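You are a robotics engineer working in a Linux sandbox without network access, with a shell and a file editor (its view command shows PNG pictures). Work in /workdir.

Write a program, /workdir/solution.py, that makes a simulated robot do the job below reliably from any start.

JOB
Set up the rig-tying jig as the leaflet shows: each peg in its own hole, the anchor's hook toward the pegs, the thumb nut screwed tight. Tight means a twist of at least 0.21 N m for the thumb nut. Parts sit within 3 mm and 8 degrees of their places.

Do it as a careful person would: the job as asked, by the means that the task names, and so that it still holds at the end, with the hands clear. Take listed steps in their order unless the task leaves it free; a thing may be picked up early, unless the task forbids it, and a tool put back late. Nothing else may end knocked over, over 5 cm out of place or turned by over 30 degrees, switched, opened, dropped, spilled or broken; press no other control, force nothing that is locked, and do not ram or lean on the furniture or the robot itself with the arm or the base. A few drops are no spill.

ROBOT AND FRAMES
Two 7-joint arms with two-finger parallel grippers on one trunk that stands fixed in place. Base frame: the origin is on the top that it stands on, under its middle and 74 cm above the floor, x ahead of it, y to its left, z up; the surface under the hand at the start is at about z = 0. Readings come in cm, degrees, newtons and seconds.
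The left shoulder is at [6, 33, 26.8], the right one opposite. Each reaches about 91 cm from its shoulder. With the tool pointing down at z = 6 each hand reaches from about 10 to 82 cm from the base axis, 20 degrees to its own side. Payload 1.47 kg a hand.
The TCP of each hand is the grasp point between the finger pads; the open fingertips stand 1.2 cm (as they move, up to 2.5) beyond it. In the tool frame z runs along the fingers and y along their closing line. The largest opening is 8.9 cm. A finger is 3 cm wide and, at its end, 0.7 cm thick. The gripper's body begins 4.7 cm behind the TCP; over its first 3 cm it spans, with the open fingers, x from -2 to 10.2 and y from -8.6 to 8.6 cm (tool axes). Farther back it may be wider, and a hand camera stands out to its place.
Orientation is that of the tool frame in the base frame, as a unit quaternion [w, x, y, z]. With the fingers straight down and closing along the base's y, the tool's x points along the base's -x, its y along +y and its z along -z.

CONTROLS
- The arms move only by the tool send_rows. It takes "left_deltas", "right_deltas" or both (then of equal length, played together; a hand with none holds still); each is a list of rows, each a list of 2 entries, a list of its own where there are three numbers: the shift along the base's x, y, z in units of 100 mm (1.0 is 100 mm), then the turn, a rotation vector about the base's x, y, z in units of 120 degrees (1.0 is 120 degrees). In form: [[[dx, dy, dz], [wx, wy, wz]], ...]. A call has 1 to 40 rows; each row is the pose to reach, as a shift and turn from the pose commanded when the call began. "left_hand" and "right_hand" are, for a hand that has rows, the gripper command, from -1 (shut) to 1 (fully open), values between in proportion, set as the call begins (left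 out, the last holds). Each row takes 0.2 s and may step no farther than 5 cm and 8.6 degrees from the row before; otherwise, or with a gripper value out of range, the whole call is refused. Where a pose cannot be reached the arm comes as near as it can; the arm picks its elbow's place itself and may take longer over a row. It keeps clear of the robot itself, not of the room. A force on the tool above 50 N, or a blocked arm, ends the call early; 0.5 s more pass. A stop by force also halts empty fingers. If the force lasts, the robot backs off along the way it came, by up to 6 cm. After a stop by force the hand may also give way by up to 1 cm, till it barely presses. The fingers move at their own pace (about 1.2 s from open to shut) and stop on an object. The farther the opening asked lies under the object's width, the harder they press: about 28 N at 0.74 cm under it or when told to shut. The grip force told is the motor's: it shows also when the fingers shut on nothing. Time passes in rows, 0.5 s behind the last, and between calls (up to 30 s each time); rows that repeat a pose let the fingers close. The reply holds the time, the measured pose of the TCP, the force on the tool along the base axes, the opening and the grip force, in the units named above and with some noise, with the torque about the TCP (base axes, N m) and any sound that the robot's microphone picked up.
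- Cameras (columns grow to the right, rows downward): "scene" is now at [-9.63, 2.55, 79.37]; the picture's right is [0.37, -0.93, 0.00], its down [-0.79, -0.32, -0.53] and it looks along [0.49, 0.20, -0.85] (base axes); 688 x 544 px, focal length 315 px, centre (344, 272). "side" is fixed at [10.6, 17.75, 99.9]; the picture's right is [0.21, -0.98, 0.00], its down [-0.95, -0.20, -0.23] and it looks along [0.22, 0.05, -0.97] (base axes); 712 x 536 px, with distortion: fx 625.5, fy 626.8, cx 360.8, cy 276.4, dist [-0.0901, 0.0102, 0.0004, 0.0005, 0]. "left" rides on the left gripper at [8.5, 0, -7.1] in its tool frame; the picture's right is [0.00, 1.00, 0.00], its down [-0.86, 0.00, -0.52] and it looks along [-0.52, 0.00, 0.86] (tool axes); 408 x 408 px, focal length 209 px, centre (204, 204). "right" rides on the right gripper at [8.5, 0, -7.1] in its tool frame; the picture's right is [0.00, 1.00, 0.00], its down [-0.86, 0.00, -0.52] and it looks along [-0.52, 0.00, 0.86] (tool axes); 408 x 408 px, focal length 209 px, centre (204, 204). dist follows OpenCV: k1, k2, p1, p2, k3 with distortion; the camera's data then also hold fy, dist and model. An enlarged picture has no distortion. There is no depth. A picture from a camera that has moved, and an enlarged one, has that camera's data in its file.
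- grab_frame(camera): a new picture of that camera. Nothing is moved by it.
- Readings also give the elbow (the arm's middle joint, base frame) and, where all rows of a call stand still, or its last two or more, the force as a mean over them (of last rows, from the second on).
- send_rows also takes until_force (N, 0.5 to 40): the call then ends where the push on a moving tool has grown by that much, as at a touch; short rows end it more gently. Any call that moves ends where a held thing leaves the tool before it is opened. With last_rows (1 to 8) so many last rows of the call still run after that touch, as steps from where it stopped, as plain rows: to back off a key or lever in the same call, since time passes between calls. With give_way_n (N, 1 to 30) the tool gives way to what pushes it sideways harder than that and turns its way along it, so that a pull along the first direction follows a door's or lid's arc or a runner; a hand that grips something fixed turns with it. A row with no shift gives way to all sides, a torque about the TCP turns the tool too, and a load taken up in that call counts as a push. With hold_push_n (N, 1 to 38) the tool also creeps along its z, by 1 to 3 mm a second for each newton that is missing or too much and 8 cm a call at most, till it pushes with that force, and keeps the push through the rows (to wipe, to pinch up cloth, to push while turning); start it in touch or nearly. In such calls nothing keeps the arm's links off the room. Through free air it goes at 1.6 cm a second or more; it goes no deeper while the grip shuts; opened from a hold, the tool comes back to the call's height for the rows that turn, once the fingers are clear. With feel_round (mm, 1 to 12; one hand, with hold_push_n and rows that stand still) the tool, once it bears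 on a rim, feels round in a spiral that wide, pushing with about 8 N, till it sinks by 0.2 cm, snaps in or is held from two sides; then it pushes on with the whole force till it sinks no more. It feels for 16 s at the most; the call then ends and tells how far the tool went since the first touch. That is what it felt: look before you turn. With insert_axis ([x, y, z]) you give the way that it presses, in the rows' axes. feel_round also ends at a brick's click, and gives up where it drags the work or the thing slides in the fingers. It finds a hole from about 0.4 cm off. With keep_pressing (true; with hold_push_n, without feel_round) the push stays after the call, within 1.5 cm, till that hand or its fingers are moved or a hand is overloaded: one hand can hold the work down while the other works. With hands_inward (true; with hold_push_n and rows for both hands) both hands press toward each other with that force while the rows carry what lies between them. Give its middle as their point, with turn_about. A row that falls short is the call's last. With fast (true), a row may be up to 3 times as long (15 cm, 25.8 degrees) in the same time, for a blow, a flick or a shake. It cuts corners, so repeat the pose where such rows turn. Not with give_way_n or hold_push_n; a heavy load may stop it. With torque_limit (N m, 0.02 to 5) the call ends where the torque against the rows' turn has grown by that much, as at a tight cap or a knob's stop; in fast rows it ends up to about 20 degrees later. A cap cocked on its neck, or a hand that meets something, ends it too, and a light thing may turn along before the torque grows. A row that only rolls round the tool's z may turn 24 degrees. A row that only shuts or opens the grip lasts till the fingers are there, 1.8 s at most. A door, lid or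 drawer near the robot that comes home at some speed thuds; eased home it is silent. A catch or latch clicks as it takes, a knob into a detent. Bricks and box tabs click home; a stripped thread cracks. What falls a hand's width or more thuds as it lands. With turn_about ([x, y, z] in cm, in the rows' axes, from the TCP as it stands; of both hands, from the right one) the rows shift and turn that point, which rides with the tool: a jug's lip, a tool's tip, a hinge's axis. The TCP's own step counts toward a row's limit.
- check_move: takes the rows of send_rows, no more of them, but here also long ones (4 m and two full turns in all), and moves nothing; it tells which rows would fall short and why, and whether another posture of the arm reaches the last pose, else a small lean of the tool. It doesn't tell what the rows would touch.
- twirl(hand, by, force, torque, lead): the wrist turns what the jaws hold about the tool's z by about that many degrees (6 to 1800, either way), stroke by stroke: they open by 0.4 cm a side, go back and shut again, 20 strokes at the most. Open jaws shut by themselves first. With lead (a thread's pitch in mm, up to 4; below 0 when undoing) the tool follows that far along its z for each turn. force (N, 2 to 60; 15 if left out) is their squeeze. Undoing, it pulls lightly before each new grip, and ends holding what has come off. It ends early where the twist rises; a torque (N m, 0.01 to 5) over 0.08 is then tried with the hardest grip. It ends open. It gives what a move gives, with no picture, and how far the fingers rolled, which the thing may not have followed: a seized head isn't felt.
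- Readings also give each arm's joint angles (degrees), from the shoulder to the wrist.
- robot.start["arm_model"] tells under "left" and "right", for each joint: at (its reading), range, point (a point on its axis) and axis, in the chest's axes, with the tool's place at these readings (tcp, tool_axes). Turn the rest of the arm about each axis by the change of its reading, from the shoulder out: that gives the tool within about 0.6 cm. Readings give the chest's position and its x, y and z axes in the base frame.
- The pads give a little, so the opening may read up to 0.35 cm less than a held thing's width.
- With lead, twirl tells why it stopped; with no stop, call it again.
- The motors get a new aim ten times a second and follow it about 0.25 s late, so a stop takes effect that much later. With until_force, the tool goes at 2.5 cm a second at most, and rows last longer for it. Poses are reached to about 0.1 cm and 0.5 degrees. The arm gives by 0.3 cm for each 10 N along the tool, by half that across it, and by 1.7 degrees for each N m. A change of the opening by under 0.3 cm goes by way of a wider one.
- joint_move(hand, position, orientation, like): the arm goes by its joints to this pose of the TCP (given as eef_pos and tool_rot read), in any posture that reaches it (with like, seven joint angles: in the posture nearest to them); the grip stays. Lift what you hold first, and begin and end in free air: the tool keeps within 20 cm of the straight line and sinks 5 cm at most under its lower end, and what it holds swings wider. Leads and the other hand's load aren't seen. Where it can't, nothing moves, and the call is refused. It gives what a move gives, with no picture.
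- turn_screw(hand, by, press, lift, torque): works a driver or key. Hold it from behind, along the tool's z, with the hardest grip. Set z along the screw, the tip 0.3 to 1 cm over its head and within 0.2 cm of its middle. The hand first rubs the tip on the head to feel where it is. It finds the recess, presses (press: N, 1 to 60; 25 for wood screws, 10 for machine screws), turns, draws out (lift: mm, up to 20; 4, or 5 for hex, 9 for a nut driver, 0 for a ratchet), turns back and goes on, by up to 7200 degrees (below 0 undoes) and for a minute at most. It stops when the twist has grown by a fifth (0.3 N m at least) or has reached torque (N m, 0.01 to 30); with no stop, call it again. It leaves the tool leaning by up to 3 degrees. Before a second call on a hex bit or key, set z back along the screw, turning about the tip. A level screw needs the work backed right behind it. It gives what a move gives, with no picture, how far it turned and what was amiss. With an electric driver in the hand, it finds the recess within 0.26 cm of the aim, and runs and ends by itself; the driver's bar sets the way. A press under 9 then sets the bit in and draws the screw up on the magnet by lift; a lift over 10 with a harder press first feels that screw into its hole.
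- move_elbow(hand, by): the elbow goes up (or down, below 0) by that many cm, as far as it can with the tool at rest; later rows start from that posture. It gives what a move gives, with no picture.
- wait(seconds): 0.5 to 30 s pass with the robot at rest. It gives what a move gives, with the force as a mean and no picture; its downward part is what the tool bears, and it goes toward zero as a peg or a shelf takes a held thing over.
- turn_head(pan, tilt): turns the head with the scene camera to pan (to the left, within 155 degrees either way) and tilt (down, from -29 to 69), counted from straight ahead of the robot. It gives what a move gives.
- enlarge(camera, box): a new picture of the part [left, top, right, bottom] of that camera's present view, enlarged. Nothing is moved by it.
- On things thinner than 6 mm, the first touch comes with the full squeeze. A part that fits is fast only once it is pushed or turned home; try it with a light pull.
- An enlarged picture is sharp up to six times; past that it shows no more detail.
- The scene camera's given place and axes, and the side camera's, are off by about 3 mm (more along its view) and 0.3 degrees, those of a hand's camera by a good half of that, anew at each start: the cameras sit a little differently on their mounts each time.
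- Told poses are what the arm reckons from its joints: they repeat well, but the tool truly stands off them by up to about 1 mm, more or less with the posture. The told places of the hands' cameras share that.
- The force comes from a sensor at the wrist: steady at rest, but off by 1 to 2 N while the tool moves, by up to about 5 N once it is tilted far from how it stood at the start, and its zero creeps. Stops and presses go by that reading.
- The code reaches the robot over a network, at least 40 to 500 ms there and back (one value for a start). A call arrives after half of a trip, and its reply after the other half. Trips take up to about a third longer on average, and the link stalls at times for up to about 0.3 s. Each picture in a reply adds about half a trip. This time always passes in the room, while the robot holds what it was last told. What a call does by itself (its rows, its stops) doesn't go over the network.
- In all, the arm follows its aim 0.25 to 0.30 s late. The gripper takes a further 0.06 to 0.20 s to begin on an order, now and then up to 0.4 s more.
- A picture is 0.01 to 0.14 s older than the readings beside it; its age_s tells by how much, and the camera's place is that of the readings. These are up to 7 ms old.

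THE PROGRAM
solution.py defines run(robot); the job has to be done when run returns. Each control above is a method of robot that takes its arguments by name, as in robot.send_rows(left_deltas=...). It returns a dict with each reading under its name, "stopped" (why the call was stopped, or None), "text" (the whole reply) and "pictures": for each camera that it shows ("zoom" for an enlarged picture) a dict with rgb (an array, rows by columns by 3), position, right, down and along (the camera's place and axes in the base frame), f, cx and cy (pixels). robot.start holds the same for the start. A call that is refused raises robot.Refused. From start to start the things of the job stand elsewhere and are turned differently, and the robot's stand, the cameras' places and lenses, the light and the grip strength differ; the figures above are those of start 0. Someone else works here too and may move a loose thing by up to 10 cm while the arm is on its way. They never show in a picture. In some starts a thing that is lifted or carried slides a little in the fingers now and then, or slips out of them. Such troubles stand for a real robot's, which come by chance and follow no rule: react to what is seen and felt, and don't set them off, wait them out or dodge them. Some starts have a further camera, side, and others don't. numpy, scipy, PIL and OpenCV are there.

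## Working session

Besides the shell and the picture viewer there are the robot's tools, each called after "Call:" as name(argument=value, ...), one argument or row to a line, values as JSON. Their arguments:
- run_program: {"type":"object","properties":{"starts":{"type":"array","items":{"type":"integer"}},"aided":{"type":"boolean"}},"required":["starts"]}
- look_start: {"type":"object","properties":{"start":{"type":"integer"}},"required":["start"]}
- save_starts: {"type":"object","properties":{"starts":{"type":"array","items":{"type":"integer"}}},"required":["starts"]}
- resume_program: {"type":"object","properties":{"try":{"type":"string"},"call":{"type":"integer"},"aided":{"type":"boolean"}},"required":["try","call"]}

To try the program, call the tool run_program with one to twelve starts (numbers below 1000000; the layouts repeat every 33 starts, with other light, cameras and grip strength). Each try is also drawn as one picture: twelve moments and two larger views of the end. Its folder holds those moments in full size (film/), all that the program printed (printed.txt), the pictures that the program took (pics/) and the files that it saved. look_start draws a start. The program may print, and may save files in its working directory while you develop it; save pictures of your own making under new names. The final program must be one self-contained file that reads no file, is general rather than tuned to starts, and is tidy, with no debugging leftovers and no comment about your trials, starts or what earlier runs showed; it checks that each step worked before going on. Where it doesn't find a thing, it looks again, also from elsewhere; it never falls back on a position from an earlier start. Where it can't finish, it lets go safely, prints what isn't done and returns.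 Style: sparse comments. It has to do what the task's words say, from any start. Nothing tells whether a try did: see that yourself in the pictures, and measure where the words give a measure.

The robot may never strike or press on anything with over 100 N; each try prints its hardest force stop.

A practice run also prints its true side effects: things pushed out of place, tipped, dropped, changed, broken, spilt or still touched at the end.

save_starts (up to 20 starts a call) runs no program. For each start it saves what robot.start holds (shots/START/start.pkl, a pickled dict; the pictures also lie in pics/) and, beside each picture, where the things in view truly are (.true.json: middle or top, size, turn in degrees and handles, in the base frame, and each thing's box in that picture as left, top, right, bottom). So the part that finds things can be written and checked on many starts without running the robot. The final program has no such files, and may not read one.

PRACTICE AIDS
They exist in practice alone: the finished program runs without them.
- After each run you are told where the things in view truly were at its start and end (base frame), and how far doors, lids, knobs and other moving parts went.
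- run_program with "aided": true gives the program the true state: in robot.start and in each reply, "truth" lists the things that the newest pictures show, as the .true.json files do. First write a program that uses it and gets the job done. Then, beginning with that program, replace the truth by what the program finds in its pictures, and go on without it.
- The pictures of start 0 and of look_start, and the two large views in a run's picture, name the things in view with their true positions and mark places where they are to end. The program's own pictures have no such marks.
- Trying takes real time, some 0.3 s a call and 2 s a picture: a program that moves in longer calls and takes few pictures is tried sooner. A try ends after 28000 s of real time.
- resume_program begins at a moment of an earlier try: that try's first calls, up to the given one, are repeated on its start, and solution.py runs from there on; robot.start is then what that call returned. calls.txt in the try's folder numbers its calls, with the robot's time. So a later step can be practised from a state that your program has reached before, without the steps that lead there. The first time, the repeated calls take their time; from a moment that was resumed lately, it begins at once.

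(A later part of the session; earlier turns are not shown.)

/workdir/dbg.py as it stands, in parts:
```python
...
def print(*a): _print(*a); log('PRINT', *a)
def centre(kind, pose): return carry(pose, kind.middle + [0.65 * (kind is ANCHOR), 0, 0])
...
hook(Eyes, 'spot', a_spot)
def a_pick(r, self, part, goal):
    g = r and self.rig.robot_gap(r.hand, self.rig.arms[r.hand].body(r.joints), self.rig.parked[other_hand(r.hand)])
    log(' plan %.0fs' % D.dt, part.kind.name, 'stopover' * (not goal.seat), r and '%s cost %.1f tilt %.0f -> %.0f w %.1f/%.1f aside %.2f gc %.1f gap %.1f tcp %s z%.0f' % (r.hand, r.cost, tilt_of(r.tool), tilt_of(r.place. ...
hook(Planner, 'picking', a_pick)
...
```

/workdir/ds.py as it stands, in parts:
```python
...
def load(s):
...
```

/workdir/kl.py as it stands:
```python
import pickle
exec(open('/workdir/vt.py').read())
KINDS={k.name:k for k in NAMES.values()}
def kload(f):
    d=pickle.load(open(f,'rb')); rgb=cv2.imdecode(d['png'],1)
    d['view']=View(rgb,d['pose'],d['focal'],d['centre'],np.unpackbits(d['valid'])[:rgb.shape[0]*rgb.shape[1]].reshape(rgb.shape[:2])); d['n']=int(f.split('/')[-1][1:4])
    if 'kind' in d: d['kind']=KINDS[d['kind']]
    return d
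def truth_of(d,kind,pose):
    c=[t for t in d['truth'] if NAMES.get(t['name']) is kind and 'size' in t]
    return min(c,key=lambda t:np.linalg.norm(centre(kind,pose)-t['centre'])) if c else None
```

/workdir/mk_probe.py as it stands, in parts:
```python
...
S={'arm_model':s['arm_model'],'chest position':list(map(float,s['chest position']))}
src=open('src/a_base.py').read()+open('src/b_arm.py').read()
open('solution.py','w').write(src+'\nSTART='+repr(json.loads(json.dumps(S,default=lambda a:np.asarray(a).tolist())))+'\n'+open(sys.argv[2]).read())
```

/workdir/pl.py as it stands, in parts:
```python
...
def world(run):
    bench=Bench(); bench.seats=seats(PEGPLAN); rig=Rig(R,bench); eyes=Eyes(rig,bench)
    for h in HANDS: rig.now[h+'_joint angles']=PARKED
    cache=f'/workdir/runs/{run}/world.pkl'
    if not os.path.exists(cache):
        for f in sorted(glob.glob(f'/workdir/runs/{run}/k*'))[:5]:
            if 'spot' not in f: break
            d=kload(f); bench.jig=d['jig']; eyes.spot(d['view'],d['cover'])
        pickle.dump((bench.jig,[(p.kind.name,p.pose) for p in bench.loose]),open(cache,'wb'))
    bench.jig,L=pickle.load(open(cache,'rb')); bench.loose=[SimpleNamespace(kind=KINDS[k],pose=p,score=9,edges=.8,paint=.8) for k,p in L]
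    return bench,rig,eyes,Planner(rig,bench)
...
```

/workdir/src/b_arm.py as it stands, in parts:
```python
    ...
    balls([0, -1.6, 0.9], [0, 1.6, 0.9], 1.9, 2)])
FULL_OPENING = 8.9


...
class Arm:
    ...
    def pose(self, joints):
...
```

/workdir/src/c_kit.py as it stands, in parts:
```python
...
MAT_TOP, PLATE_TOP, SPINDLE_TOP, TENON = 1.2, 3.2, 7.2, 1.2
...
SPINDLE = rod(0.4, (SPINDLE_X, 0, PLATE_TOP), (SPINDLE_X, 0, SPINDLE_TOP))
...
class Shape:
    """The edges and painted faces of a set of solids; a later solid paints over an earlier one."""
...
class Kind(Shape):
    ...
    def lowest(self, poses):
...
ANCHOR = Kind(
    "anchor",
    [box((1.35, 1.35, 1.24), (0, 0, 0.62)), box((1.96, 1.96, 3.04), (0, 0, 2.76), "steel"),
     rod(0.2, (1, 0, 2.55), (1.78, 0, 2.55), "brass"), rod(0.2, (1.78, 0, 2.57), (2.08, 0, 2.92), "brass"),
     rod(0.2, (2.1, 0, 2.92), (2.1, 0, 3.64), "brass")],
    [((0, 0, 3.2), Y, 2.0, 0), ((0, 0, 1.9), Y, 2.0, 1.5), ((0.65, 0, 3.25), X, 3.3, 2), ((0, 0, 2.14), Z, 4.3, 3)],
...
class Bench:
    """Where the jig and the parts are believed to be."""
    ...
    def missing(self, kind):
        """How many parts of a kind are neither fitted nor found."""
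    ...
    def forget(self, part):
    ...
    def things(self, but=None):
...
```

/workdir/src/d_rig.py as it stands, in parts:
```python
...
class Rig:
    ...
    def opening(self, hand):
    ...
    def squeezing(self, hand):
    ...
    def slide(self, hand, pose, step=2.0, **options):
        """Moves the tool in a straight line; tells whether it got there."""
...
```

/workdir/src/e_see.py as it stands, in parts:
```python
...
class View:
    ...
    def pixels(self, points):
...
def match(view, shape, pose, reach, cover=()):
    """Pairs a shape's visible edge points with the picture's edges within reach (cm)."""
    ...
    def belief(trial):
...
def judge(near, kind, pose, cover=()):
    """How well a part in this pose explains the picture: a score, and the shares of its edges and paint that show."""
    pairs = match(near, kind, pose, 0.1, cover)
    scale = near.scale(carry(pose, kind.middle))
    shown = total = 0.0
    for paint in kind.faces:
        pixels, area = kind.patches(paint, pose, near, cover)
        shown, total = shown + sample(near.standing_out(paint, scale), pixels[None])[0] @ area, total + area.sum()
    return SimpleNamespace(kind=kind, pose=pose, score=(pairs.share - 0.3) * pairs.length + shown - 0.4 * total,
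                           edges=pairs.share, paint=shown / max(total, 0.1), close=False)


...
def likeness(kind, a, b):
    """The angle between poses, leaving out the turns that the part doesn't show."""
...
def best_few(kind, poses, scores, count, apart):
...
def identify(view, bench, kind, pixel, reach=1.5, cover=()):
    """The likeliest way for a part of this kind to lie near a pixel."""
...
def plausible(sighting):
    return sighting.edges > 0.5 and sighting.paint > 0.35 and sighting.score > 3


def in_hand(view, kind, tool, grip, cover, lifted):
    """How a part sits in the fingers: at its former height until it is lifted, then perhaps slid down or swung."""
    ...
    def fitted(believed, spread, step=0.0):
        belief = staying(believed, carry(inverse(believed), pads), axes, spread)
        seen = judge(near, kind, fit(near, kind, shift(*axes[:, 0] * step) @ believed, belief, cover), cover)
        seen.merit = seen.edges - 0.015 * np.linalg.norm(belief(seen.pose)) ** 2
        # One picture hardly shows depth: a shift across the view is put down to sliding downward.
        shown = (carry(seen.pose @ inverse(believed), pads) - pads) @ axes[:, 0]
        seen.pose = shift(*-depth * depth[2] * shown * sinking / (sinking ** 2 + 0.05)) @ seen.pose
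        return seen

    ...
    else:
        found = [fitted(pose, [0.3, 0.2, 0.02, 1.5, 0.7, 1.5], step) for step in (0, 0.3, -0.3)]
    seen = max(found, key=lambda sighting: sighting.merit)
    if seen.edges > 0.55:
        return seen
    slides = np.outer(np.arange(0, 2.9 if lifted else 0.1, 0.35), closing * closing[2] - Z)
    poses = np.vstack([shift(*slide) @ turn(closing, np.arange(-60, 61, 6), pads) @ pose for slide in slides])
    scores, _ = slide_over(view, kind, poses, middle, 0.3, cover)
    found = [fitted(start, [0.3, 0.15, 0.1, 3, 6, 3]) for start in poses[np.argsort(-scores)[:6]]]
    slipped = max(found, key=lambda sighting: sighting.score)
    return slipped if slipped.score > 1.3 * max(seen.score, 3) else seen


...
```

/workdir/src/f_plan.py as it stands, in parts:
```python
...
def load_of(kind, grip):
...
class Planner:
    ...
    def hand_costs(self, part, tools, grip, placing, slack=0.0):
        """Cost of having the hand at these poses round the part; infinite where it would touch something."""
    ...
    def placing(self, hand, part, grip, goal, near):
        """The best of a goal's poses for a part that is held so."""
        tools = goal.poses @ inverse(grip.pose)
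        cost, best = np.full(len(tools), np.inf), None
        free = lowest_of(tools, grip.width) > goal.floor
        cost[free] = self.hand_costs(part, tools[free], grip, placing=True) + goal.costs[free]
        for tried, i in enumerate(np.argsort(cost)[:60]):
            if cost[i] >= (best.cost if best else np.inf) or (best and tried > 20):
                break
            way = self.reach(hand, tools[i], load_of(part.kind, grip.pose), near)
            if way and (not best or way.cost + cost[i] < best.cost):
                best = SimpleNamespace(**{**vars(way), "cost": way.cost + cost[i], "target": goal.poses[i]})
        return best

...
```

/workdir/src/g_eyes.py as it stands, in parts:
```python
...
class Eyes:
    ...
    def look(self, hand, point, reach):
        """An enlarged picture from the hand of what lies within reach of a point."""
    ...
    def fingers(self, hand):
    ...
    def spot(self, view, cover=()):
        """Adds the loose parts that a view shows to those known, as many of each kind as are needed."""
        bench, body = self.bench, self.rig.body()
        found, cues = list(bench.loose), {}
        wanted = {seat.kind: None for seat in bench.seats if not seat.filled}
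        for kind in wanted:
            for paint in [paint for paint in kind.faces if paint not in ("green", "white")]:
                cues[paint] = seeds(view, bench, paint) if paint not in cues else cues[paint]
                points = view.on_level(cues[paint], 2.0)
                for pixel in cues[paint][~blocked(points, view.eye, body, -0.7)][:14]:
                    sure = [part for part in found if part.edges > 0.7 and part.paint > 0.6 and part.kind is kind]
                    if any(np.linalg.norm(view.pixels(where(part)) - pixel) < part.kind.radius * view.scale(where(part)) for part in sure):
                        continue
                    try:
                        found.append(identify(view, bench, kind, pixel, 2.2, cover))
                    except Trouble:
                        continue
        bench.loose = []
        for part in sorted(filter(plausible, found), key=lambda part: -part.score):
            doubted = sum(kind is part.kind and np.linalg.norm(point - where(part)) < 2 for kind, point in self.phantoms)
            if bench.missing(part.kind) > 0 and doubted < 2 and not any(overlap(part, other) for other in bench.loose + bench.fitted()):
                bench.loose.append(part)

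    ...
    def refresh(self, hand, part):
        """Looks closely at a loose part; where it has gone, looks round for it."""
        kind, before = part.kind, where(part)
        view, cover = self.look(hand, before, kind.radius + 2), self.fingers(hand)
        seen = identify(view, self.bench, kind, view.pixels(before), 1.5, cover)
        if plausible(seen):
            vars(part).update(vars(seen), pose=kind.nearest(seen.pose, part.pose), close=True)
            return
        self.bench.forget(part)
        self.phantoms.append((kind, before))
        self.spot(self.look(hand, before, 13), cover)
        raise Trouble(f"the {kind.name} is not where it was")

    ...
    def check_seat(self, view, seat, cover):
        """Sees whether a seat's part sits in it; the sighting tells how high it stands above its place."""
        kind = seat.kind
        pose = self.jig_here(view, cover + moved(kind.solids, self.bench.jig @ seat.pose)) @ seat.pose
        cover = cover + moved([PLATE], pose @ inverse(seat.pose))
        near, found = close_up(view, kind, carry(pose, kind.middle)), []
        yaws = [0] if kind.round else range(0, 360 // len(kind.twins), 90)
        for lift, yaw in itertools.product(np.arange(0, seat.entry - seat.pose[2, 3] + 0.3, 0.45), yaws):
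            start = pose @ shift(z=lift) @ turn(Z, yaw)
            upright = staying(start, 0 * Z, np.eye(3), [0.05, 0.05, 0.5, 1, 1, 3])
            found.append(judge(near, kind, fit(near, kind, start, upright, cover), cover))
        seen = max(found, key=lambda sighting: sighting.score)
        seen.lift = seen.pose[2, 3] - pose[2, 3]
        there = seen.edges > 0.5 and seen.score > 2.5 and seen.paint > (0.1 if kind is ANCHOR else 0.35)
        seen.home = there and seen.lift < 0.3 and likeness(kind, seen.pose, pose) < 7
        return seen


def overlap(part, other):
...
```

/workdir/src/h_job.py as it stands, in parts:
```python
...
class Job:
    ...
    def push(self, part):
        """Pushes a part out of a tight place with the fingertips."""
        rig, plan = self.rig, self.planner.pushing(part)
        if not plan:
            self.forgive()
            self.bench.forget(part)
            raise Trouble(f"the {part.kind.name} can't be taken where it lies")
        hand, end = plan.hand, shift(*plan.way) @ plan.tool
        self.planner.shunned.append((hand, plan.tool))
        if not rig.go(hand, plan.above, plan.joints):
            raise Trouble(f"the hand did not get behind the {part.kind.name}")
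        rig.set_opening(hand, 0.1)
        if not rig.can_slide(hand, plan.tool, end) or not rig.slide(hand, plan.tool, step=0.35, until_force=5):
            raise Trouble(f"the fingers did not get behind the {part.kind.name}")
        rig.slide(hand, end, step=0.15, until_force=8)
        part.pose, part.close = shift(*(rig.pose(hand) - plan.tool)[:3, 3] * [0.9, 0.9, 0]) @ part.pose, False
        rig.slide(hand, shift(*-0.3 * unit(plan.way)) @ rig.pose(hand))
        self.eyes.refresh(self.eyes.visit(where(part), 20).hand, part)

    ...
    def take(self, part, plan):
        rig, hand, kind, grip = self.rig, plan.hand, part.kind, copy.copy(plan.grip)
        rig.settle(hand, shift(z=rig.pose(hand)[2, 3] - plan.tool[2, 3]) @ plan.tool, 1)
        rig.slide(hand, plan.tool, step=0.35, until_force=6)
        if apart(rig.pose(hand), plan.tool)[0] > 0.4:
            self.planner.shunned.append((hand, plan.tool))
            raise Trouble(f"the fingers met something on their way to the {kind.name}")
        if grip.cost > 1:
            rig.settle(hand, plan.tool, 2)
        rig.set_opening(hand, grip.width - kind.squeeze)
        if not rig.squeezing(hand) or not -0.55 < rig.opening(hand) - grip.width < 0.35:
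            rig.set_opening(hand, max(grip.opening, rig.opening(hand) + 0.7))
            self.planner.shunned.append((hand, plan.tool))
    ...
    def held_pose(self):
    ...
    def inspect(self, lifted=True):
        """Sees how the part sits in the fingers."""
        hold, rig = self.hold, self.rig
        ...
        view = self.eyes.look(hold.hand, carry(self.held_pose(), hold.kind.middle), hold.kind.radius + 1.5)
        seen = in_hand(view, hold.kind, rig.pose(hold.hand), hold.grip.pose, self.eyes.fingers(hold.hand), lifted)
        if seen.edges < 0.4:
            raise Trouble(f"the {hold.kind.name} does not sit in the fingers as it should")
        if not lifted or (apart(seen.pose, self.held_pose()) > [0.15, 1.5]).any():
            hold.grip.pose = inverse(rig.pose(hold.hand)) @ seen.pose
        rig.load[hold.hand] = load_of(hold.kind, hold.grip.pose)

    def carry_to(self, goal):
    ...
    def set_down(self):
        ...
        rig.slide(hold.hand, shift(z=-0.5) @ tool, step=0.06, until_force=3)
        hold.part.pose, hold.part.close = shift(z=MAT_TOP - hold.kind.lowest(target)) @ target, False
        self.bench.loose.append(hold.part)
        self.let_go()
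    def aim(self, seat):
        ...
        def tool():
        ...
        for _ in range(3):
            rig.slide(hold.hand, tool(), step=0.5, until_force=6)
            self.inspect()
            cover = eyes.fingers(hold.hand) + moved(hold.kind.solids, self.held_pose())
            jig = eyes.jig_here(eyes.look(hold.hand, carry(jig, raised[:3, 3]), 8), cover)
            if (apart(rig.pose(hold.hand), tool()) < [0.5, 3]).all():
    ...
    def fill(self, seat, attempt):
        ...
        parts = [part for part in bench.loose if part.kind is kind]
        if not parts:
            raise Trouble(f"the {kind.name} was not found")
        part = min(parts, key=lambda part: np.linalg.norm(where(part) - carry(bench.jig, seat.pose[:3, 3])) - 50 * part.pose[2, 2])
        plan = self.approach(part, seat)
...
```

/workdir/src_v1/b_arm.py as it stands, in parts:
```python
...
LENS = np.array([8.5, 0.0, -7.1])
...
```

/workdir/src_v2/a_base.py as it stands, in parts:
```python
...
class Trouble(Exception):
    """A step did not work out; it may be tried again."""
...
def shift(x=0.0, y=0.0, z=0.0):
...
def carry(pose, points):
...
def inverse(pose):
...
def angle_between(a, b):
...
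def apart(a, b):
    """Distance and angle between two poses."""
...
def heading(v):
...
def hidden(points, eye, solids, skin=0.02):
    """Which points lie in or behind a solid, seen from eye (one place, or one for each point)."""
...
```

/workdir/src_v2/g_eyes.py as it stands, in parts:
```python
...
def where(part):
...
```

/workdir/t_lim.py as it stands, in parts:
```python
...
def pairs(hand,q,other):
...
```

View /workdir/v/a.png

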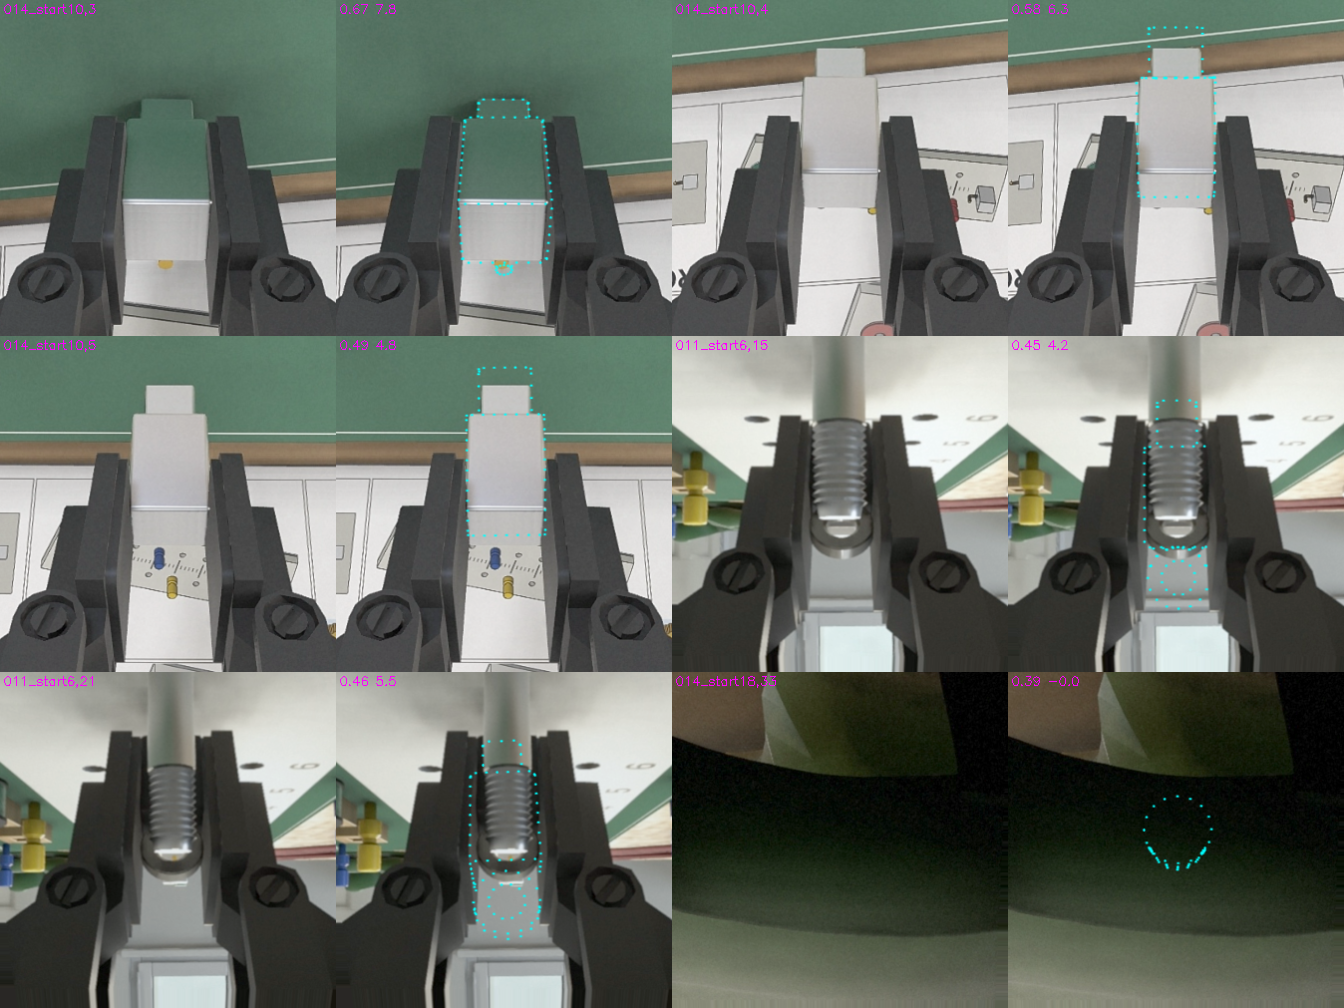

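```bash
cd /workdir && python - <<'EOF'
p='src/e_see.py'; s=open(p).read()
s=s.replace('''    found = [fitted(start, [0.3, 0.15, 0.1, 3, 6, 3]) for start in poses[np.argsort(-scores)[:6]]]
    slipped = max(found, key=lambda sighting: sighting.score)
    return slipped if slipped.score > 1.3 * max(seen.score, 3) else seen
''','''    found = [fitted(poses[i], [0.3, 0.15, 0.1, 3, 6, 3]) for i in best_few(kind, poses, scores, 16, 5)]
    slipped = max(found, key=lambda sighting: sighting.merit)
    return slipped if slipped.merit > seen.edges + 0.1 and slipped.score > max(seen.score, 3) else seen
''')
open(p,'w').write(s)
p='src/h_job.py'; s=open(p).read()
s=s.replace('''        seen = in_hand(view, hold.kind, rig.pose(hold.hand), hold.grip.pose, self.eyes.fingers(hold.hand), lifted)
        if seen.edges < 0.4:
            raise Trouble(f"the {hold.kind.name} does not sit in the fingers as it should")
        if not lifted or (apart(seen.pose, self.held_pose()) > [0.15, 1.5]).any():
            hold.grip.pose = inverse(rig.pose(hold.hand)) @ seen.pose
        rig.load[hold.hand] = load_of(hold.kind, hold.grip.pose)
''','''        cover = self.eyes.fingers(hold.hand) + self.bench.things()
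        rig.load[hold.hand] = load_of(hold.kind, hold.grip.pose)
        try:
            seen = in_hand(view, hold.kind, rig.pose(hold.hand), hold.grip.pose, cover, lifted)
        except Trouble:
            return False
        if seen.edges > 0.4 and (not lifted or (apart(seen.pose, self.held_pose()) > [0.15, 1.5]).any()):
            hold.grip.pose = inverse(rig.pose(hold.hand)) @ seen.pose
        return seen.edges > 0.4
''')
s=s.replace('''        """Sees how the part sits in the fingers."""''','''        """Sees how the part sits in the fingers; tells whether it showed clearly."""''')
s=s.replace('''            rig.slide(hold.hand, tool(), step=0.5, until_force=6)
            self.inspect()
''','''            rig.slide(hold.hand, tool(), step=0.5, until_force=6)
            if not self.inspect():
                raise Trouble(f"the {hold.kind.name} does not sit in the fingers as it should")
''')
open(p,'w').write(s)
p='src/f_plan.py'; s=open(p).read()
s=s.replace('''        cost[free] = self.hand_costs(part, tools[free], grip, placing=True) + goal.costs[free]
''','''        cost[free] = self.hand_costs(part, tools[free], grip, placing=True) + goal.costs[free]
        cost[free] += 6 * hidden(carry(tools[free], 2 * Z), carry(tools[free], LENS), self.bench.things(part))
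''')
open(p,'w').write(s)
p='src/b_arm.py'; s=open(p).read()
s=s.replace("FULL_OPENING = 8.9\n","LENS = np.array([8.5, 0, -7.1])\nFULL_OPENING = 8.9\n")
open(p,'w').write(s)
EOF
python t_hand2.py | grep -v 011_start6 | cut -c1-200; sed -n 1,200p runs/014_start10/log.txt | grep -n "refresh\|spot\|PRINT\|check\|FILL" | cut -c1-190 | head -70
```

```text
012_start19 9 anchor True was 0.52 now e 0.66 sc 7.7 moved [-0.22 -0.1  -0.05] [  1. -54.  -0.] ('ERR', array([ 0.33, -0.02,  0.02]), 54, 0) 0.4s
012_start5 19 anchor True was 0.55 now e 0.62 sc 6.3 moved [-0.01 -0.04 -0.14] [ 0.  0. -0.] ('ERR', array([-0.  , -0.01,  0.16]), 0, 1) 0.1s
012_start5 20 anchor True was 0.56 now e 0.70 sc 7.3 moved [-0.01 -0.01 -0.22] [ 0.  0. -0.] ('ERR', array([0.04, 0.  , 0.17]), 0, 1) 0.1s
014_start10 4 anchor True was 0.40 now e 0.72 sc 7.3 moved [0.1  0.01 1.78] [-0. 16.  0.] ('ERR', array([-0.12,  0.03, -0.06]), 15, 18) 0.4s
014_start10 5 anchor True was 0.44 now e 0.83 sc 9.4 moved [-0.12  0.04  1.93] [-0. 20.  0.] ('ERR', array([ 0.15, -0.04, -0.24]), 20, 18) 0.4s
014_start10 47 anchor False was 0.55 now e 0.57 sc 7.6 moved [-0.03  0.01 -0.01] [-0. -0.  0.] ('ERR', array([-0.65,  0.08,  0.9 ]), 70, 57) 0.0s
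014_start10 48 anchor True was 0.55 now e 0.55 sc 6.5 moved [ 0.03  0.   -0.11] [-0.  0.  0.] ('ERR', array([-0.64,  0.08,  0.95]), 69, 57) 0.1s
014_start10 49 anchor True was 0.54 now e 0.48 sc 2.9 moved [-0.15  0.04 -0.16] [0. 0. 0.] ('ERR', array([-0.13, -1.  , -0.07]), 0, 12) 0.4s
014_start10 50 anchor True was 0.48 now e 0.49 sc 3.1 moved [0.02 0.03 0.03] [ 0. -0.  0.] ('ERR', array([-0.11, -0.91, -0.07]), 0, 1) 0.4s
014_start10 51 anchor True was 0.56 now e 0.57 sc 5.3 moved [0.01 0.   0.03] [ 0. -0. -0.] ('ERR', array([-0.08, -0.9 , -0.01]), 0, 1) 0.1s
014_start18 33 blue peg False was 0.37 now e 0.39 sc -0.0 moved [ 0.04  0.04 -0.04] [ 0. -0.  0.] ('ERR', array([0.05, 0.13, 0.  ]), 90, 90) 0.2s
014_start2 79 spool True was 0.51 now e 0.78 sc 26.3 moved [0.1  0.   0.15] [-0. 12.  0.] ('ERR', array([-0.14, -0.31, -0.3 ]), 12, 6) 0.8s
014_start2 80 spool True was 0.51 now e 0.78 sc 26.5 moved [-0.   -0.02 -0.1 ] [-0.  6.  0.] ('ERR', array([-0.11, -0.21, -0.09]), 6, 6) 0.8s
014_start8 6 anchor False was 0.51 now e 0.50 sc 8.1 moved [0.01 0.05 0.02] [ 0.  0. -0.] ('ERR', array([-0.09, -0.03,  0.15]), 95, 90) 0.3s
014_start8 7 anchor True was 0.55 now e 0.55 sc 9.4 moved [-0.06 -0.02  0.03] [ 0.  0. -0.] ('ERR', array([-0.02, -0.05,  0.12]), 95, 90) 0.1s
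3:  42    80 FILL anchor 0
4:  48    80 spot 12.2s #1 eye [-9.16  0.   79.04] missing []
17:  52   103   refresh anchor at [49.01  2.64  3.34] tilt 0 yaw -7 ERR [-0.09  0.04 -0.06] (tilt 0 yaw -6.0) sc 10.8 e 0.81 p 0.62 #2
20:  59   115 PRINT Trying again: the anchor does not sit in the fingers as it should.
23:  65   124 FILL anchor 1
25:  68   128   check anchor home False lift 0.60 at [30.73 18.82  4.7 ] tilt 0 yaw -0 ERR [-16.67  15.82   2.4 ] (tilt 57 yaw 0.0) sc -1.9 e 0.23 p 0.32 #6
26:  77   135 spot 11.7s #7 eye [-9.16  0.   79.04] missing []
36:  81   158   refresh anchor at [46.74  3.65  2.27] tilt 85 yaw 88 ERR [-0.66  0.65 -0.03] (tilt 57 yaw 0.0) sc 9.5 e 0.62 p 0.53 #8
39:  85   167   refresh anchor at [46.7   3.03  3.28] tilt 66 yaw 180 ERR [-0.7   0.03  0.98] (tilt 57 yaw 0.0) sc 13.0 e 0.76 p 0.56 #9
41:  89   173   refresh anchor at [46.71  3.07  3.12] tilt 73 yaw -168 ERR [-0.69  0.07  0.82] (tilt 57 yaw 0.0) sc 8.7 e 0.61 p 0.59 #10
43:  92   177   refresh anchor at [46.6   3.07  3.4 ] tilt 61 yaw 179 ERR [-0.8   0.07  1.1 ] (tilt 57 yaw 0.0) sc 10.6 e 0.67 p 0.65 #11
45:  95   181   refresh anchor at [46.81  2.33  2.4 ] tilt 80 yaw -92 ERR [-0.59 -0.67  0.1 ] (tilt 57 yaw 0.0) sc 10.8 e 0.66 p 0.53 #12
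48:  98   188   refresh anchor at [46.76  3.63  2.28] tilt 84 yaw 88 ERR [-0.64  0.63 -0.02] (tilt 57 yaw 0.0) sc 9.8 e 0.63 p 0.54 #13
51: 102   195   refresh anchor at [46.66  3.05  3.37] tilt 62 yaw 178 ERR [-0.74  0.05  1.07] (tilt 57 yaw 0.0) sc 10.2 e 0.65 p 0.64 #14
53: 106   200   refresh anchor at [46.77  2.33  2.41] tilt 81 yaw -92 ERR [-0.63 -0.67  0.11] (tilt 57 yaw 0.0) sc 10.9 e 0.66 p 0.53 #15
56: 109   208   refresh anchor at [46.77  3.62  2.28] tilt 84 yaw 88 ERR [-0.63  0.62 -0.02] (tilt 57 yaw 0.0) sc 9.5 e 0.61 p 0.54 #16
59: 113   215   refresh anchor at [46.91  3.67  2.86] tilt 59 yaw 89 ERR [-0.49  0.67  0.56] (tilt 57 yaw 0.0) sc 9.9 e 0.63 p 0.55 #17
60: 113   215 PRINT Trying again: no grip on the anchor held up at a close look.
61: 113   215 FILL anchor 2
63: 117   220   refresh anchor at [46.7   3.03  2.98] tilt 78 yaw 179 ERR [-0.7   0.03  0.68] (tilt 57 yaw 0.0) sc 10.2 e 0.63 p 0.61 #18
66: 121   229   refresh anchor at [46.99  3.73  2.74] tilt 66 yaw 91 ERR [-0.41  0.73  0.44] (tilt 57 yaw 0.0) sc 9.7 e 0.64 p 0.53 #19
68: 124   233   refresh anchor at [46.77  3.64  2.29] tilt 83 yaw 89 ERR [-0.63  0.64 -0.01] (tilt 57 yaw 0.0) sc 8.0 e 0.59 p 0.53 #20
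71: 128   240   refresh anchor at [46.69  3.05  3.36] tilt 63 yaw 177 ERR [-0.71  0.05  1.06] (tilt 57 yaw 0.0) sc 10.4 e 0.66 p 0.65 #21
73: 132   245   refresh anchor at [46.69  3.06  2.98] tilt 81 yaw -164 ERR [-0.71  0.06  0.68] (tilt 57 yaw 0.0) sc 10.3 e 0.64 p 0.59 #22
76: 135   251   refresh anchor at [46.75  2.47  2.28] tilt 84 yaw -89 ERR [-0.65 -0.53 -0.02] (tilt 57 yaw 0.0) sc 9.0 e 0.60 p 0.53 #23
79: 138   260   refresh anchor at [46.76  3.06  3.18] tilt 70 yaw -173 ERR [-0.64  0.06  0.88] (tilt 57 yaw 0.0) sc 11.5 e 0.73 p 0.55 #24
81: 142   266   refresh anchor at [46.72  2.47  2.28] tilt 84 yaw -89 ERR [-0.68 -0.53 -0.02] (tilt 57 yaw 0.0) sc 9.0 e 0.60 p 0.53 #25
84: 145   275   refresh anchor at [46.98  2.45  2.54] tilt 71 yaw -89 ERR [-0.42 -0.55  0.24] (tilt 57 yaw 0.0) sc 12.0 e 0.75 p 0.48 #26
86: 149   281   refresh anchor at [46.95  2.39  2.74] tilt 64 yaw -90 ERR [-0.45 -0.61  0.44] (tilt 57 yaw 0.0) sc 10.5 e 0.67 p 0.53 #27
87: 149   281 PRINT Trying again: no grip on the anchor held up at a close look.
88: 149   281 FILL anchor 3
90: 153   287   refresh anchor at [46.79  2.49  2.31] tilt 82 yaw -88 ERR [-0.61 -0.51  0.01] (tilt 57 yaw 0.0) sc 9.8 e 0.63 p 0.53 #28
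93: 157   294   refresh anchor at [46.93  2.43  2.8 ] tilt 62 yaw -89 ERR [-0.47 -0.57  0.5 ] (tilt 57 yaw 0.0) sc 10.3 e 0.66 p 0.53 #29
95: 161   300   refresh anchor at [46.69  3.05  3.36] tilt 63 yaw -179 ERR [-0.71  0.05  1.06] (tilt 57 yaw 0.0) sc 11.5 e 0.71 p 0.64 #30
97: 165   305   refresh anchor at [46.79  2.44  2.31] tilt 81 yaw -89 ERR [-0.61 -0.56  0.01] (tilt 57 yaw 0.0) sc 10.0 e 0.64 p 0.53 #31
100: 168   311   refresh anchor at [46.63  3.08  3.38] tilt 62 yaw -178 ERR [-0.77  0.08  1.08] (tilt 57 yaw 0.0) sc 10.4 e 0.66 p 0.65 #32
102: 172   316   refresh anchor at [46.7   3.05  2.99] tilt 80 yaw 165 ERR [-0.7   0.05  0.69] (tilt 57 yaw 0.0) sc 10.5 e 0.65 p 0.59 #33
105: 175   324   refresh anchor at [46.64  3.06  3.37] tilt 62 yaw 179 ERR [-0.76  0.06  1.07] (tilt 57 yaw 0.0) sc 9.4 e 0.65 p 0.65 #34
107: 178   327   refresh anchor at [46.67  3.08  2.99] tilt 81 yaw -162 ERR [-0.73  0.08  0.69] (tilt 57 yaw 0.0) sc 10.7 e 0.65 p 0.60 #35
110: 181   335   refresh anchor at [46.72  2.46  2.28] tilt 84 yaw -89 ERR [-0.68 -0.54 -0.02] (tilt 57 yaw 0.0) sc 8.9 e 0.59 p 0.53 #36
113: 184   344   refresh anchor at [46.97  2.43  2.55] tilt 70 yaw -89 ERR [-0.43 -0.57  0.25] (tilt 57 yaw 0.0) sc 11.5 e 0.72 p 0.48 #37
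114: 184   344 PRINT Trying again: no grip on the anchor held up at a close look.
115: 184   344 FILL anchor 4
117: 188   350   refresh anchor at [46.64  3.01  3.38] tilt 62 yaw -180 ERR [-0.76  0.01  1.08] (tilt 57 yaw 0.0) sc 10.6 e 0.66 p 0.64 #38
119: 192   355   refresh anchor at [46.71  3.03  2.99] tilt 80 yaw 163 ERR [-0.69  0.03  0.69] (tilt 57 yaw 0.0) sc 10.7 e 0.65 p 0.60 #39
122: 195   362   refresh anchor at [46.66  3.03  3.36] tilt 62 yaw -180 ERR [-0.74  0.03  1.06] (tilt 57 yaw 0.0) sc 9.6 e 0.66 p 0.65 #40
124: 198   366   refresh anchor at [46.81  3.64  2.3 ] tilt 82 yaw 88 ERR [-0.59  0.64  0.  ] (tilt 57 yaw 0.0) sc 8.6 e 0.61 p 0.53 #41
127: 201   372   refresh anchor at [46.6   3.05  3.4 ] tilt 61 yaw 178 ERR [-0.8   0.05  1.1 ] (tilt 57 yaw 0.0) sc 9.9 e 0.63 p 0.65 #42
129: 205   378   refresh anchor at [46.71  3.02  3.01] tilt 80 yaw 162 ERR [-0.69  0.02  0.71] (tilt 57 yaw 0.0) sc 10.1 e 0.64 p 0.59 #43
132: 208   384   refresh anchor at [46.66  2.99  2.98] tilt 84 yaw 139 ERR [-0.74 -0.01  0.68] (tilt 57 yaw 0.0) sc 9.6 e 0.61 p 0.60 #44
135: 211   393   refresh anchor at [46.71  3.04  3.29] tilt 66 yaw 180 ERR [-0.69  0.04  0.99] (tilt 57 yaw 0.0) sc 12.4 e 0.74 p 0.56 #45
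137: 214   397   refresh anchor at [46.72  3.04  3.2 ] tilt 70 yaw 171 ERR [-0.68  0.04  0.9 ] (tilt 57 yaw 0.0) sc 9.3 e 0.62 p 0.64 #46
153: 239   437   check anchor home False lift -0.11 at [30.07 19.5   4.06] tilt 0 yaw 91 ERR [-0.13  0.1  -0.04] (tilt 0 yaw 90.0) sc 5.5 e 0.78 p 0.35 #52
154: 239   437 FILL anchor 5
156: 243   444   refresh anchor at [30.12 19.47  5.34] tilt 180 yaw 89 ERR [-0.08  0.07  1.24] (tilt 0 yaw 90.0) sc 5.0 e 0.49 p 0.38 #53
157: 244   444 spot 8.2s #54 eye [29.91 27.53 21.79] missing ['anchor']
158: 244   444 PRINT Trying again: the anchor is not where it was.
159: 244   444 FILL anchor 6
161: 247   456   check anchor home False lift -0.01 at [30.1  19.48  4.11] tilt 0 yaw 91 ERR [-0.1   0.08  0.01] (tilt 0 yaw 90.0) sc 9.1 e 0.75 p 0.40 #55
163: 251   462   refresh anchor at [30.24 19.98  5.34] tilt 0 yaw 96 ERR [0.04 0.58 1.24] (tilt 0 yaw 90.0) sc 3.0 e 0.47 p 0.35 #56
164: 252   462 spot 8.3s #57 eye [29.94 27.57 21.76] missing ['anchor']
165: 252   462 PRINT Trying again: the anchor is not where it was.
166: 252   462 FILL anchor 7
168: 255   475   check anchor home False lift -0.05 at [30.1  19.49  4.06] tilt 0 yaw 90 ERR [-0.1   0.09 -0.04] (tilt 0 yaw 90.0) sc 8.7 e 0.73 p 0.39 #58
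170: 259   480   refresh anchor at [30.12 19.42  5.34] tilt 180 yaw 89 ERR [-0.08  0.02  1.24] (tilt 0 yaw 90.0) sc 6.3 e 0.53 p 0.43 #59
173: 262   486   refresh anchor at [30.14 19.56  5.34] tilt 180 yaw 90 ERR [-0.06  0.16  1.24] (tilt 0 yaw 90.0) sc 6.4 e 0.55 p 0.32 #60
174: 263   486 spot 16.8s #61 eye [30.25 31.51 15.46] missing []
176: 263   486 PRINT Trying again: the anchor is not where it was.
177: 263   486 FILL anchor 8
180: 266   514   refresh anchor at [41.4  -3.62  2.22] tilt 90 yaw -158 ERR [ 11.2  -23.02  -1.88] (tilt 0 yaw 90.0) sc 0.1 e 0.27 p 0.50 #62
```

```bash
cd /workdir && python - <<'EOF'
p='src/e_see.py'; s=open(p).read()
s=s.replace('''        seen.merit = seen.edges - 0.015 * np.linalg.norm(belief(seen.pose)) ** 2
''','''        seen.merit = seen.edges - 0.015 * np.linalg.norm(belief(seen.pose)) ** 2 - apart(believed, pose)[1] / 500
''')
s=s.replace("return slipped if slipped.merit > seen.edges + 0.1 and","return slipped if slipped.merit > seen.merit + 0.07 and")
open(p,'w').write(s)
EOF
python t_hand2.py | grep -v 011_start6 | cut -c1-200 | head -5
cat > t_r3.py <<'EOF'
import sys
exec(open('/workdir/kl.py').read())
run=sys.argv[1]; lo,hi=map(int,sys.argv[2:4])
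for f in sorted(glob.glob(f'/workdir/runs/{run}/k*ref.pkl')):
    if not lo<=int(f.split('/')[-1][1:4])<=hi: continue
    d=kload(f); b=Bench(); b.jig=d['jig']; k=d['kind']; t0=time.time()
    r=identify(d['view'],b,k,d['pixel'],1.5,d['cover']); t=truth_of(d,k,r.pose)
    print(d['n'],k.name,'tilt %.0f yaw %.0f'%(angle_between(r.pose[:3,2],Z),heading(r.pose[:3,2])),'sc %.1f e %.2f p %.2f'%(r.score,r.edges,r.paint),'ERR',centre(k,r.pose)-t['centre'],t['tilt'],t['yaw'],'%.1fs'%(time.time()-t0))
EOF
python t_r3.py 014_start10 8 46
```

```text
012_start19 9 anchor True was 0.52 now e 0.64 sc 9.3 moved [-0.11 -0.11 -0.06] [ 1. -2.  0.] ('ERR', array([ 0.22, -0.03, -0.03]), 2, 0) 0.5s
012_start5 19 anchor True was 0.55 now e 0.62 sc 6.3 moved [-0.01 -0.04 -0.14] [ 0.  0. -0.] ('ERR', array([-0.  , -0.01,  0.16]), 0, 1) 0.1s
012_start5 20 anchor True was 0.56 now e 0.70 sc 7.3 moved [-0.01 -0.01 -0.22] [ 0.  0. -0.] ('ERR', array([0.04, 0.  , 0.17]), 0, 1) 0.1s
014_start10 4 anchor True was 0.40 now e 0.72 sc 7.3 moved [0.1  0.01 1.78] [-0. 16.  0.] ('ERR', array([-0.12,  0.03, -0.06]), 15, 18) 0.4s
014_start10 5 anchor True was 0.44 now e 0.83 sc 9.4 moved [-0.12  0.04  1.93] [-0. 20.  0.] ('ERR', array([ 0.15, -0.04, -0.24]), 20, 18) 0.4s
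8 anchor tilt 58 yaw -0 sc 12.6 e 0.77 p 0.84 ERR [-0.15  0.04  0.05] 57 0.0 0.3s
9 anchor tilt 58 yaw -0 sc 15.2 e 0.96 p 0.74 ERR [-0.11  0.04  0.05] 57 0.0 0.3s
10 anchor tilt 58 yaw -1 sc 13.0 e 0.81 p 0.81 ERR [-0.14  0.05  0.05] 57 0.0 0.3s
11 anchor tilt 58 yaw -0 sc 13.6 e 0.79 p 0.82 ERR [-0.16  0.07  0.05] 57 0.0 0.3s
12 anchor tilt 58 yaw -0 sc 13.9 e 0.89 p 0.81 ERR [-0.11  0.03  0.05] 57 0.0 0.3s
13 anchor tilt 58 yaw -0 sc 12.8 e 0.78 p 0.84 ERR [-0.15  0.03  0.05] 57 0.0 0.3s
14 anchor tilt 58 yaw -0 sc 14.6 e 0.78 p 0.84 ERR [-0.14  0.05  0.05] 57 0.0 0.3s
15 anchor tilt 58 yaw -0 sc 13.2 e 0.82 p 0.82 ERR [-0.13  0.05  0.05] 57 0.0 0.3s
16 anchor tilt 58 yaw -0 sc 13.1 e 0.79 p 0.84 ERR [-0.12  0.03  0.05] 57 0.0 0.3s
17 anchor tilt 58 yaw -0 sc 13.3 e 0.72 p 0.84 ERR [-0.14  0.05  0.05] 57 0.0 0.3s
18 anchor tilt 58 yaw -0 sc 15.3 e 0.84 p 0.80 ERR [-0.13  0.03  0.05] 57 0.0 0.4s
19 anchor tilt 65 yaw -0 sc 12.8 e 0.84 p 0.84 ERR [-0.18 -0.02  0.06] 57 0.0 0.3s
20 anchor tilt 65 yaw -0 sc 12.9 e 0.85 p 0.82 ERR [-0.17 -0.03  0.05] 57 0.0 0.3s
21 anchor tilt 58 yaw -0 sc 14.5 e 0.78 p 0.84 ERR [-0.12  0.05  0.05] 57 0.0 0.3s
22 anchor tilt 58 yaw -0 sc 13.2 e 0.83 p 0.81 ERR [-0.13  0.05  0.05] 57 0.0 0.3s
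23 anchor tilt 58 yaw -0 sc 13.4 e 0.81 p 0.83 ERR [-0.13  0.04  0.05] 57 0.0 0.3s
24 anchor tilt 58 yaw 0 sc 14.5 e 0.85 p 0.74 ERR [-0.09  0.06  0.05] 57 0.0 0.3s
25 anchor tilt 58 yaw -0 sc 13.1 e 0.79 p 0.83 ERR [-0.15  0.04  0.05] 57 0.0 0.3s
26 anchor tilt 58 yaw 0 sc 15.1 e 0.88 p 0.74 ERR [-0.11  0.07  0.05] 57 0.0 0.3s
27 anchor tilt 58 yaw -0 sc 14.7 e 0.79 p 0.84 ERR [-0.16  0.03  0.05] 57 0.0 0.3s
28 anchor tilt 58 yaw -0 sc 13.5 e 0.80 p 0.82 ERR [-0.14  0.03  0.05] 57 0.0 0.3s
29 anchor tilt 58 yaw -0 sc 12.1 e 0.66 p 0.84 ERR [-0.14  0.04  0.05] 57 0.0 0.3s
30 anchor tilt 58 yaw -0 sc 15.5 e 0.84 p 0.80 ERR [-0.13  0.05  0.05] 57 0.0 0.3s
31 anchor tilt 64 yaw -1 sc 13.4 e 0.88 p 0.82 ERR [-0.16 -0.02  0.05] 57 0.0 0.3s
32 anchor tilt 58 yaw -0 sc 13.9 e 0.75 p 0.85 ERR [-0.13  0.08  0.05] 57 0.0 0.3s
33 anchor tilt 58 yaw -0 sc 12.8 e 0.81 p 0.81 ERR [-0.11  0.06  0.05] 57 0.0 0.3s
34 anchor tilt 58 yaw -0 sc 12.7 e 0.76 p 0.85 ERR [-0.16  0.05  0.05] 57 0.0 0.3s
35 anchor tilt 58 yaw -0 sc 12.7 e 0.80 p 0.81 ERR [-0.15  0.06  0.05] 57 0.0 0.3s
36 anchor tilt 58 yaw -0 sc 13.4 e 0.80 p 0.84 ERR [-0.16  0.03  0.05] 57 0.0 0.3s
37 anchor tilt 58 yaw 1 sc 14.7 e 0.87 p 0.73 ERR [-0.12  0.06  0.05] 57 0.0 0.3s
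38 anchor tilt 58 yaw -0 sc 15.0 e 0.81 p 0.83 ERR [-0.14  0.01  0.05] 57 0.0 0.3s
39 anchor tilt 58 yaw -0 sc 12.8 e 0.82 p 0.81 ERR [-0.11  0.04  0.05] 57 0.0 0.3s
40 anchor tilt 58 yaw -0 sc 13.1 e 0.78 p 0.85 ERR [-0.15  0.04  0.05] 57 0.0 0.3s
41 anchor tilt 58 yaw -0 sc 12.6 e 0.80 p 0.82 ERR [-0.13  0.04  0.05] 57 0.0 0.3s
42 anchor tilt 58 yaw -0 sc 14.5 e 0.78 p 0.84 ERR [-0.14  0.06  0.05] 57 0.0 0.3s
43 anchor tilt 58 yaw -0 sc 13.9 e 0.88 p 0.80 ERR [-0.12  0.05  0.05] 57 0.0 0.3s
44 anchor tilt 58 yaw 0 sc 13.5 e 0.79 p 0.84 ERR [-0.16  0.03  0.05] 57 0.0 0.3s
45 anchor tilt 58 yaw -0 sc 14.8 e 0.94 p 0.74 ERR [-0.12  0.04  0.05] 57 0.0 0.3s
46 anchor tilt 58 yaw -0 sc 13.1 e 0.81 p 0.82 ERR [-0.14  0.04  0.05] 57 0.0 0.3s
```

```bash
cd /workdir && python - <<'EOF'
p='src/e_see.py'; s=open(p).read()
s=s.replace("edges=pairs.share, paint=shown / max(total, 0.1), close=False)","edges=pairs.share, paint=shown / max(total, 0.1), close=False, seat=None)")
s=s.replace('''    return sighting.edges > 0.5 and sighting.paint > 0.35 and sighting.score > 3
''','''    least = 0.1 if sighting.seat and sighting.kind is ANCHOR else 0.35
    return sighting.edges > 0.5 and sighting.paint > least and sighting.score > (2.5 if sighting.seat else 3)
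''')
open(p,'w').write(s)
p='src/g_eyes.py'; s=open(p).read()
s=s.replace('''        seen = identify(view, self.bench, kind, view.pixels(before), 1.5, cover)
        if plausible(seen):''','''        if part.seat:
            seen = self.check_seat(view, part.seat, cover)
        else:
            seen = identify(view, self.bench, kind, view.pixels(before), 1.5, cover)
        if plausible(seen):''')
s=s.replace('''        seen.lift = seen.pose[2, 3] - pose[2, 3]
        there = seen.edges > 0.5 and seen.score > 2.5 and seen.paint > (0.1 if kind is ANCHOR else 0.35)
        seen.home = there and seen.lift < 0.3 and likeness(kind, seen.pose, pose) < 7
''','''        seen.seat, seen.lift = seat, seen.pose[2, 3] - pose[2, 3]
        seen.home = plausible(seen) and seen.lift < 0.3 and likeness(kind, seen.pose, pose) < 7
''')
s=s.replace('''        bench.loose = []
        for part in sorted(filter(plausible, found), key=lambda part: -part.score):''','''        bench.loose, fixed = [], bench.fitted() + [SimpleNamespace(kind=Shape([SPINDLE]), pose=bench.jig)]
        for part in sorted(filter(plausible, found), key=lambda part: -part.score):''')
s=s.replace('''            if bench.missing(part.kind) > 0 and doubted < 2 and not any(overlap(part, other) for other in bench.loose + bench.fitted()):
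                bench.loose.append(part)''','''            clear = not any(overlap(part, other) for other in bench.loose + ([] if part.seat else fixed))
            if clear and bench.missing(part.kind) > 0 and doubted < 2:
                bench.loose.append(part)''')
open(p,'w').write(s)
p='src/h_job.py'; s=open(p).read()
s=s.replace('''        hold.part.pose, hold.part.close = shift(z=MAT_TOP - hold.kind.lowest(target)) @ target, False
''','''        vars(hold.part).update(pose=shift(z=MAT_TOP - hold.kind.lowest(target)) @ target, close=False, seat=None)
''')
open(p,'w').write(s)
p='pl.py'; s=open(p).read()
s=s.replace("score=9,edges=.8,paint=.8)","score=9,edges=.8,paint=.8,seat=None)")
open(p,'w').write(s)
EOF
python - <<'EOF'
import re,glob
for lg in sorted(glob.glob('/workdir/runs/01[0-9]_start*/log.txt')):
    for l in open(lg):
        m=re.match(r' *\d+ +\d+     (\w[\w ]*) at \[(.*?)\] tilt (\d+).*ERR \[(.*?)\].*(sc.*)',l)
        if m and max(abs(float(x)) for x in m[4].split())>2.5: print(lg.split('/')[-2],m[1],m[2],m[3],m[5])
EOF
```

```text
012_start0 red peg 45.7  58.71  0.76 92 sc 12.3 e 0.75 p 0.88
012_start19 brake disc  26.62 -10.31   3.67 13 sc 5.3 e 0.60 p 0.51
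014_start10 anchor 40.23 -2.12  2.53 91 sc 3.3 e 0.51 p 0.87
014_start10 anchor  26.21 -11.77   4.29 86 sc 3.9 e 0.54 p 0.72
014_start10 anchor 35.67  1.18  5.34 180 sc 3.3 e 0.70 p 0.61
014_start2 guide 4.89 5.48 1.06 84 sc 5.2 e 0.53 p 0.62
014_start7 guide 27.51 31.16  3.66 90 sc 5.0 e 0.54 p 0.46
014_start7 guide 24.72 32.09  5.11 26 sc 3.4 e 0.51 p 0.73
014_start7 guide 5.53 2.67 1.09 92 sc 3.4 e 0.50 p 0.55
014_start7 guide 27.56 31.19  3.67 89 sc 4.8 e 0.52 p 0.44
```

```bash
cd /workdir && python - <<'EOF'
p='src/g_eyes.py'; s=open(p).read()
s=s.replace('''        self.bench.forget(part)
        self.phantoms.append((kind, before))
        self.spot(self.look(hand, before, 13), cover)
        raise Trouble(f"the {kind.name} is not where it was")
''','''        self.doubt(part)
        self.spot(self.look(hand, before, 13), cover)
        raise Trouble(f"the {kind.name} is not where it was")

    def doubt(self, part):
        self.bench.forget(part)
        self.phantoms.append((part.kind, where(part)))
''')
open(p,'w').write(s)
p='src/h_job.py'; s=open(p).read()
s=s.replace('''        if not rig.squeezing(hand) or not -0.55 < rig.opening(hand) - grip.width < 0.35:
            rig.set_opening''','''        if not rig.squeezing(hand):
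            self.eyes.doubt(part)
        if not rig.squeezing(hand) or not -0.55 < rig.opening(hand) - grip.width < 0.35:
            rig.set_opening''')
s=s.replace('''        if not parts:
            raise Trouble''','''        if not parts:
            self.eyes.phantoms.clear()
            raise Trouble''')
open(p,'w').write(s)
p='dbg.py'; s=open(p).read()
s=s.replace("def a_pick(r, self, part, goal):","def a_pick(r, self, part, goal, slack=0):").replace("'stopover' * (not goal.seat), r and","'stopover' * (not goal.seat), 'SLACK' * bool(slack), r and")
open(p,'w').write(s)
EOF
python build.py dbg.py && python -c "import solution" && cat sl.sh && cp -r src src_v3
```

```text
#!/bin/bash
# summary of runs
for d in "$@"; do echo "== $d $(tail -1 runs/$d/log.txt | cut -c1-60)"; grep "PRINT\|SOUND\|CANT\|DRAG\|Error\|stopover l\|stopover r\|home False\|   from" runs/$d/log.txt | grep -v "jig is set" | sed 's/ \+/ /g; s/PRINT Trying again: //' | cut -c1-${W:-170}; done
```

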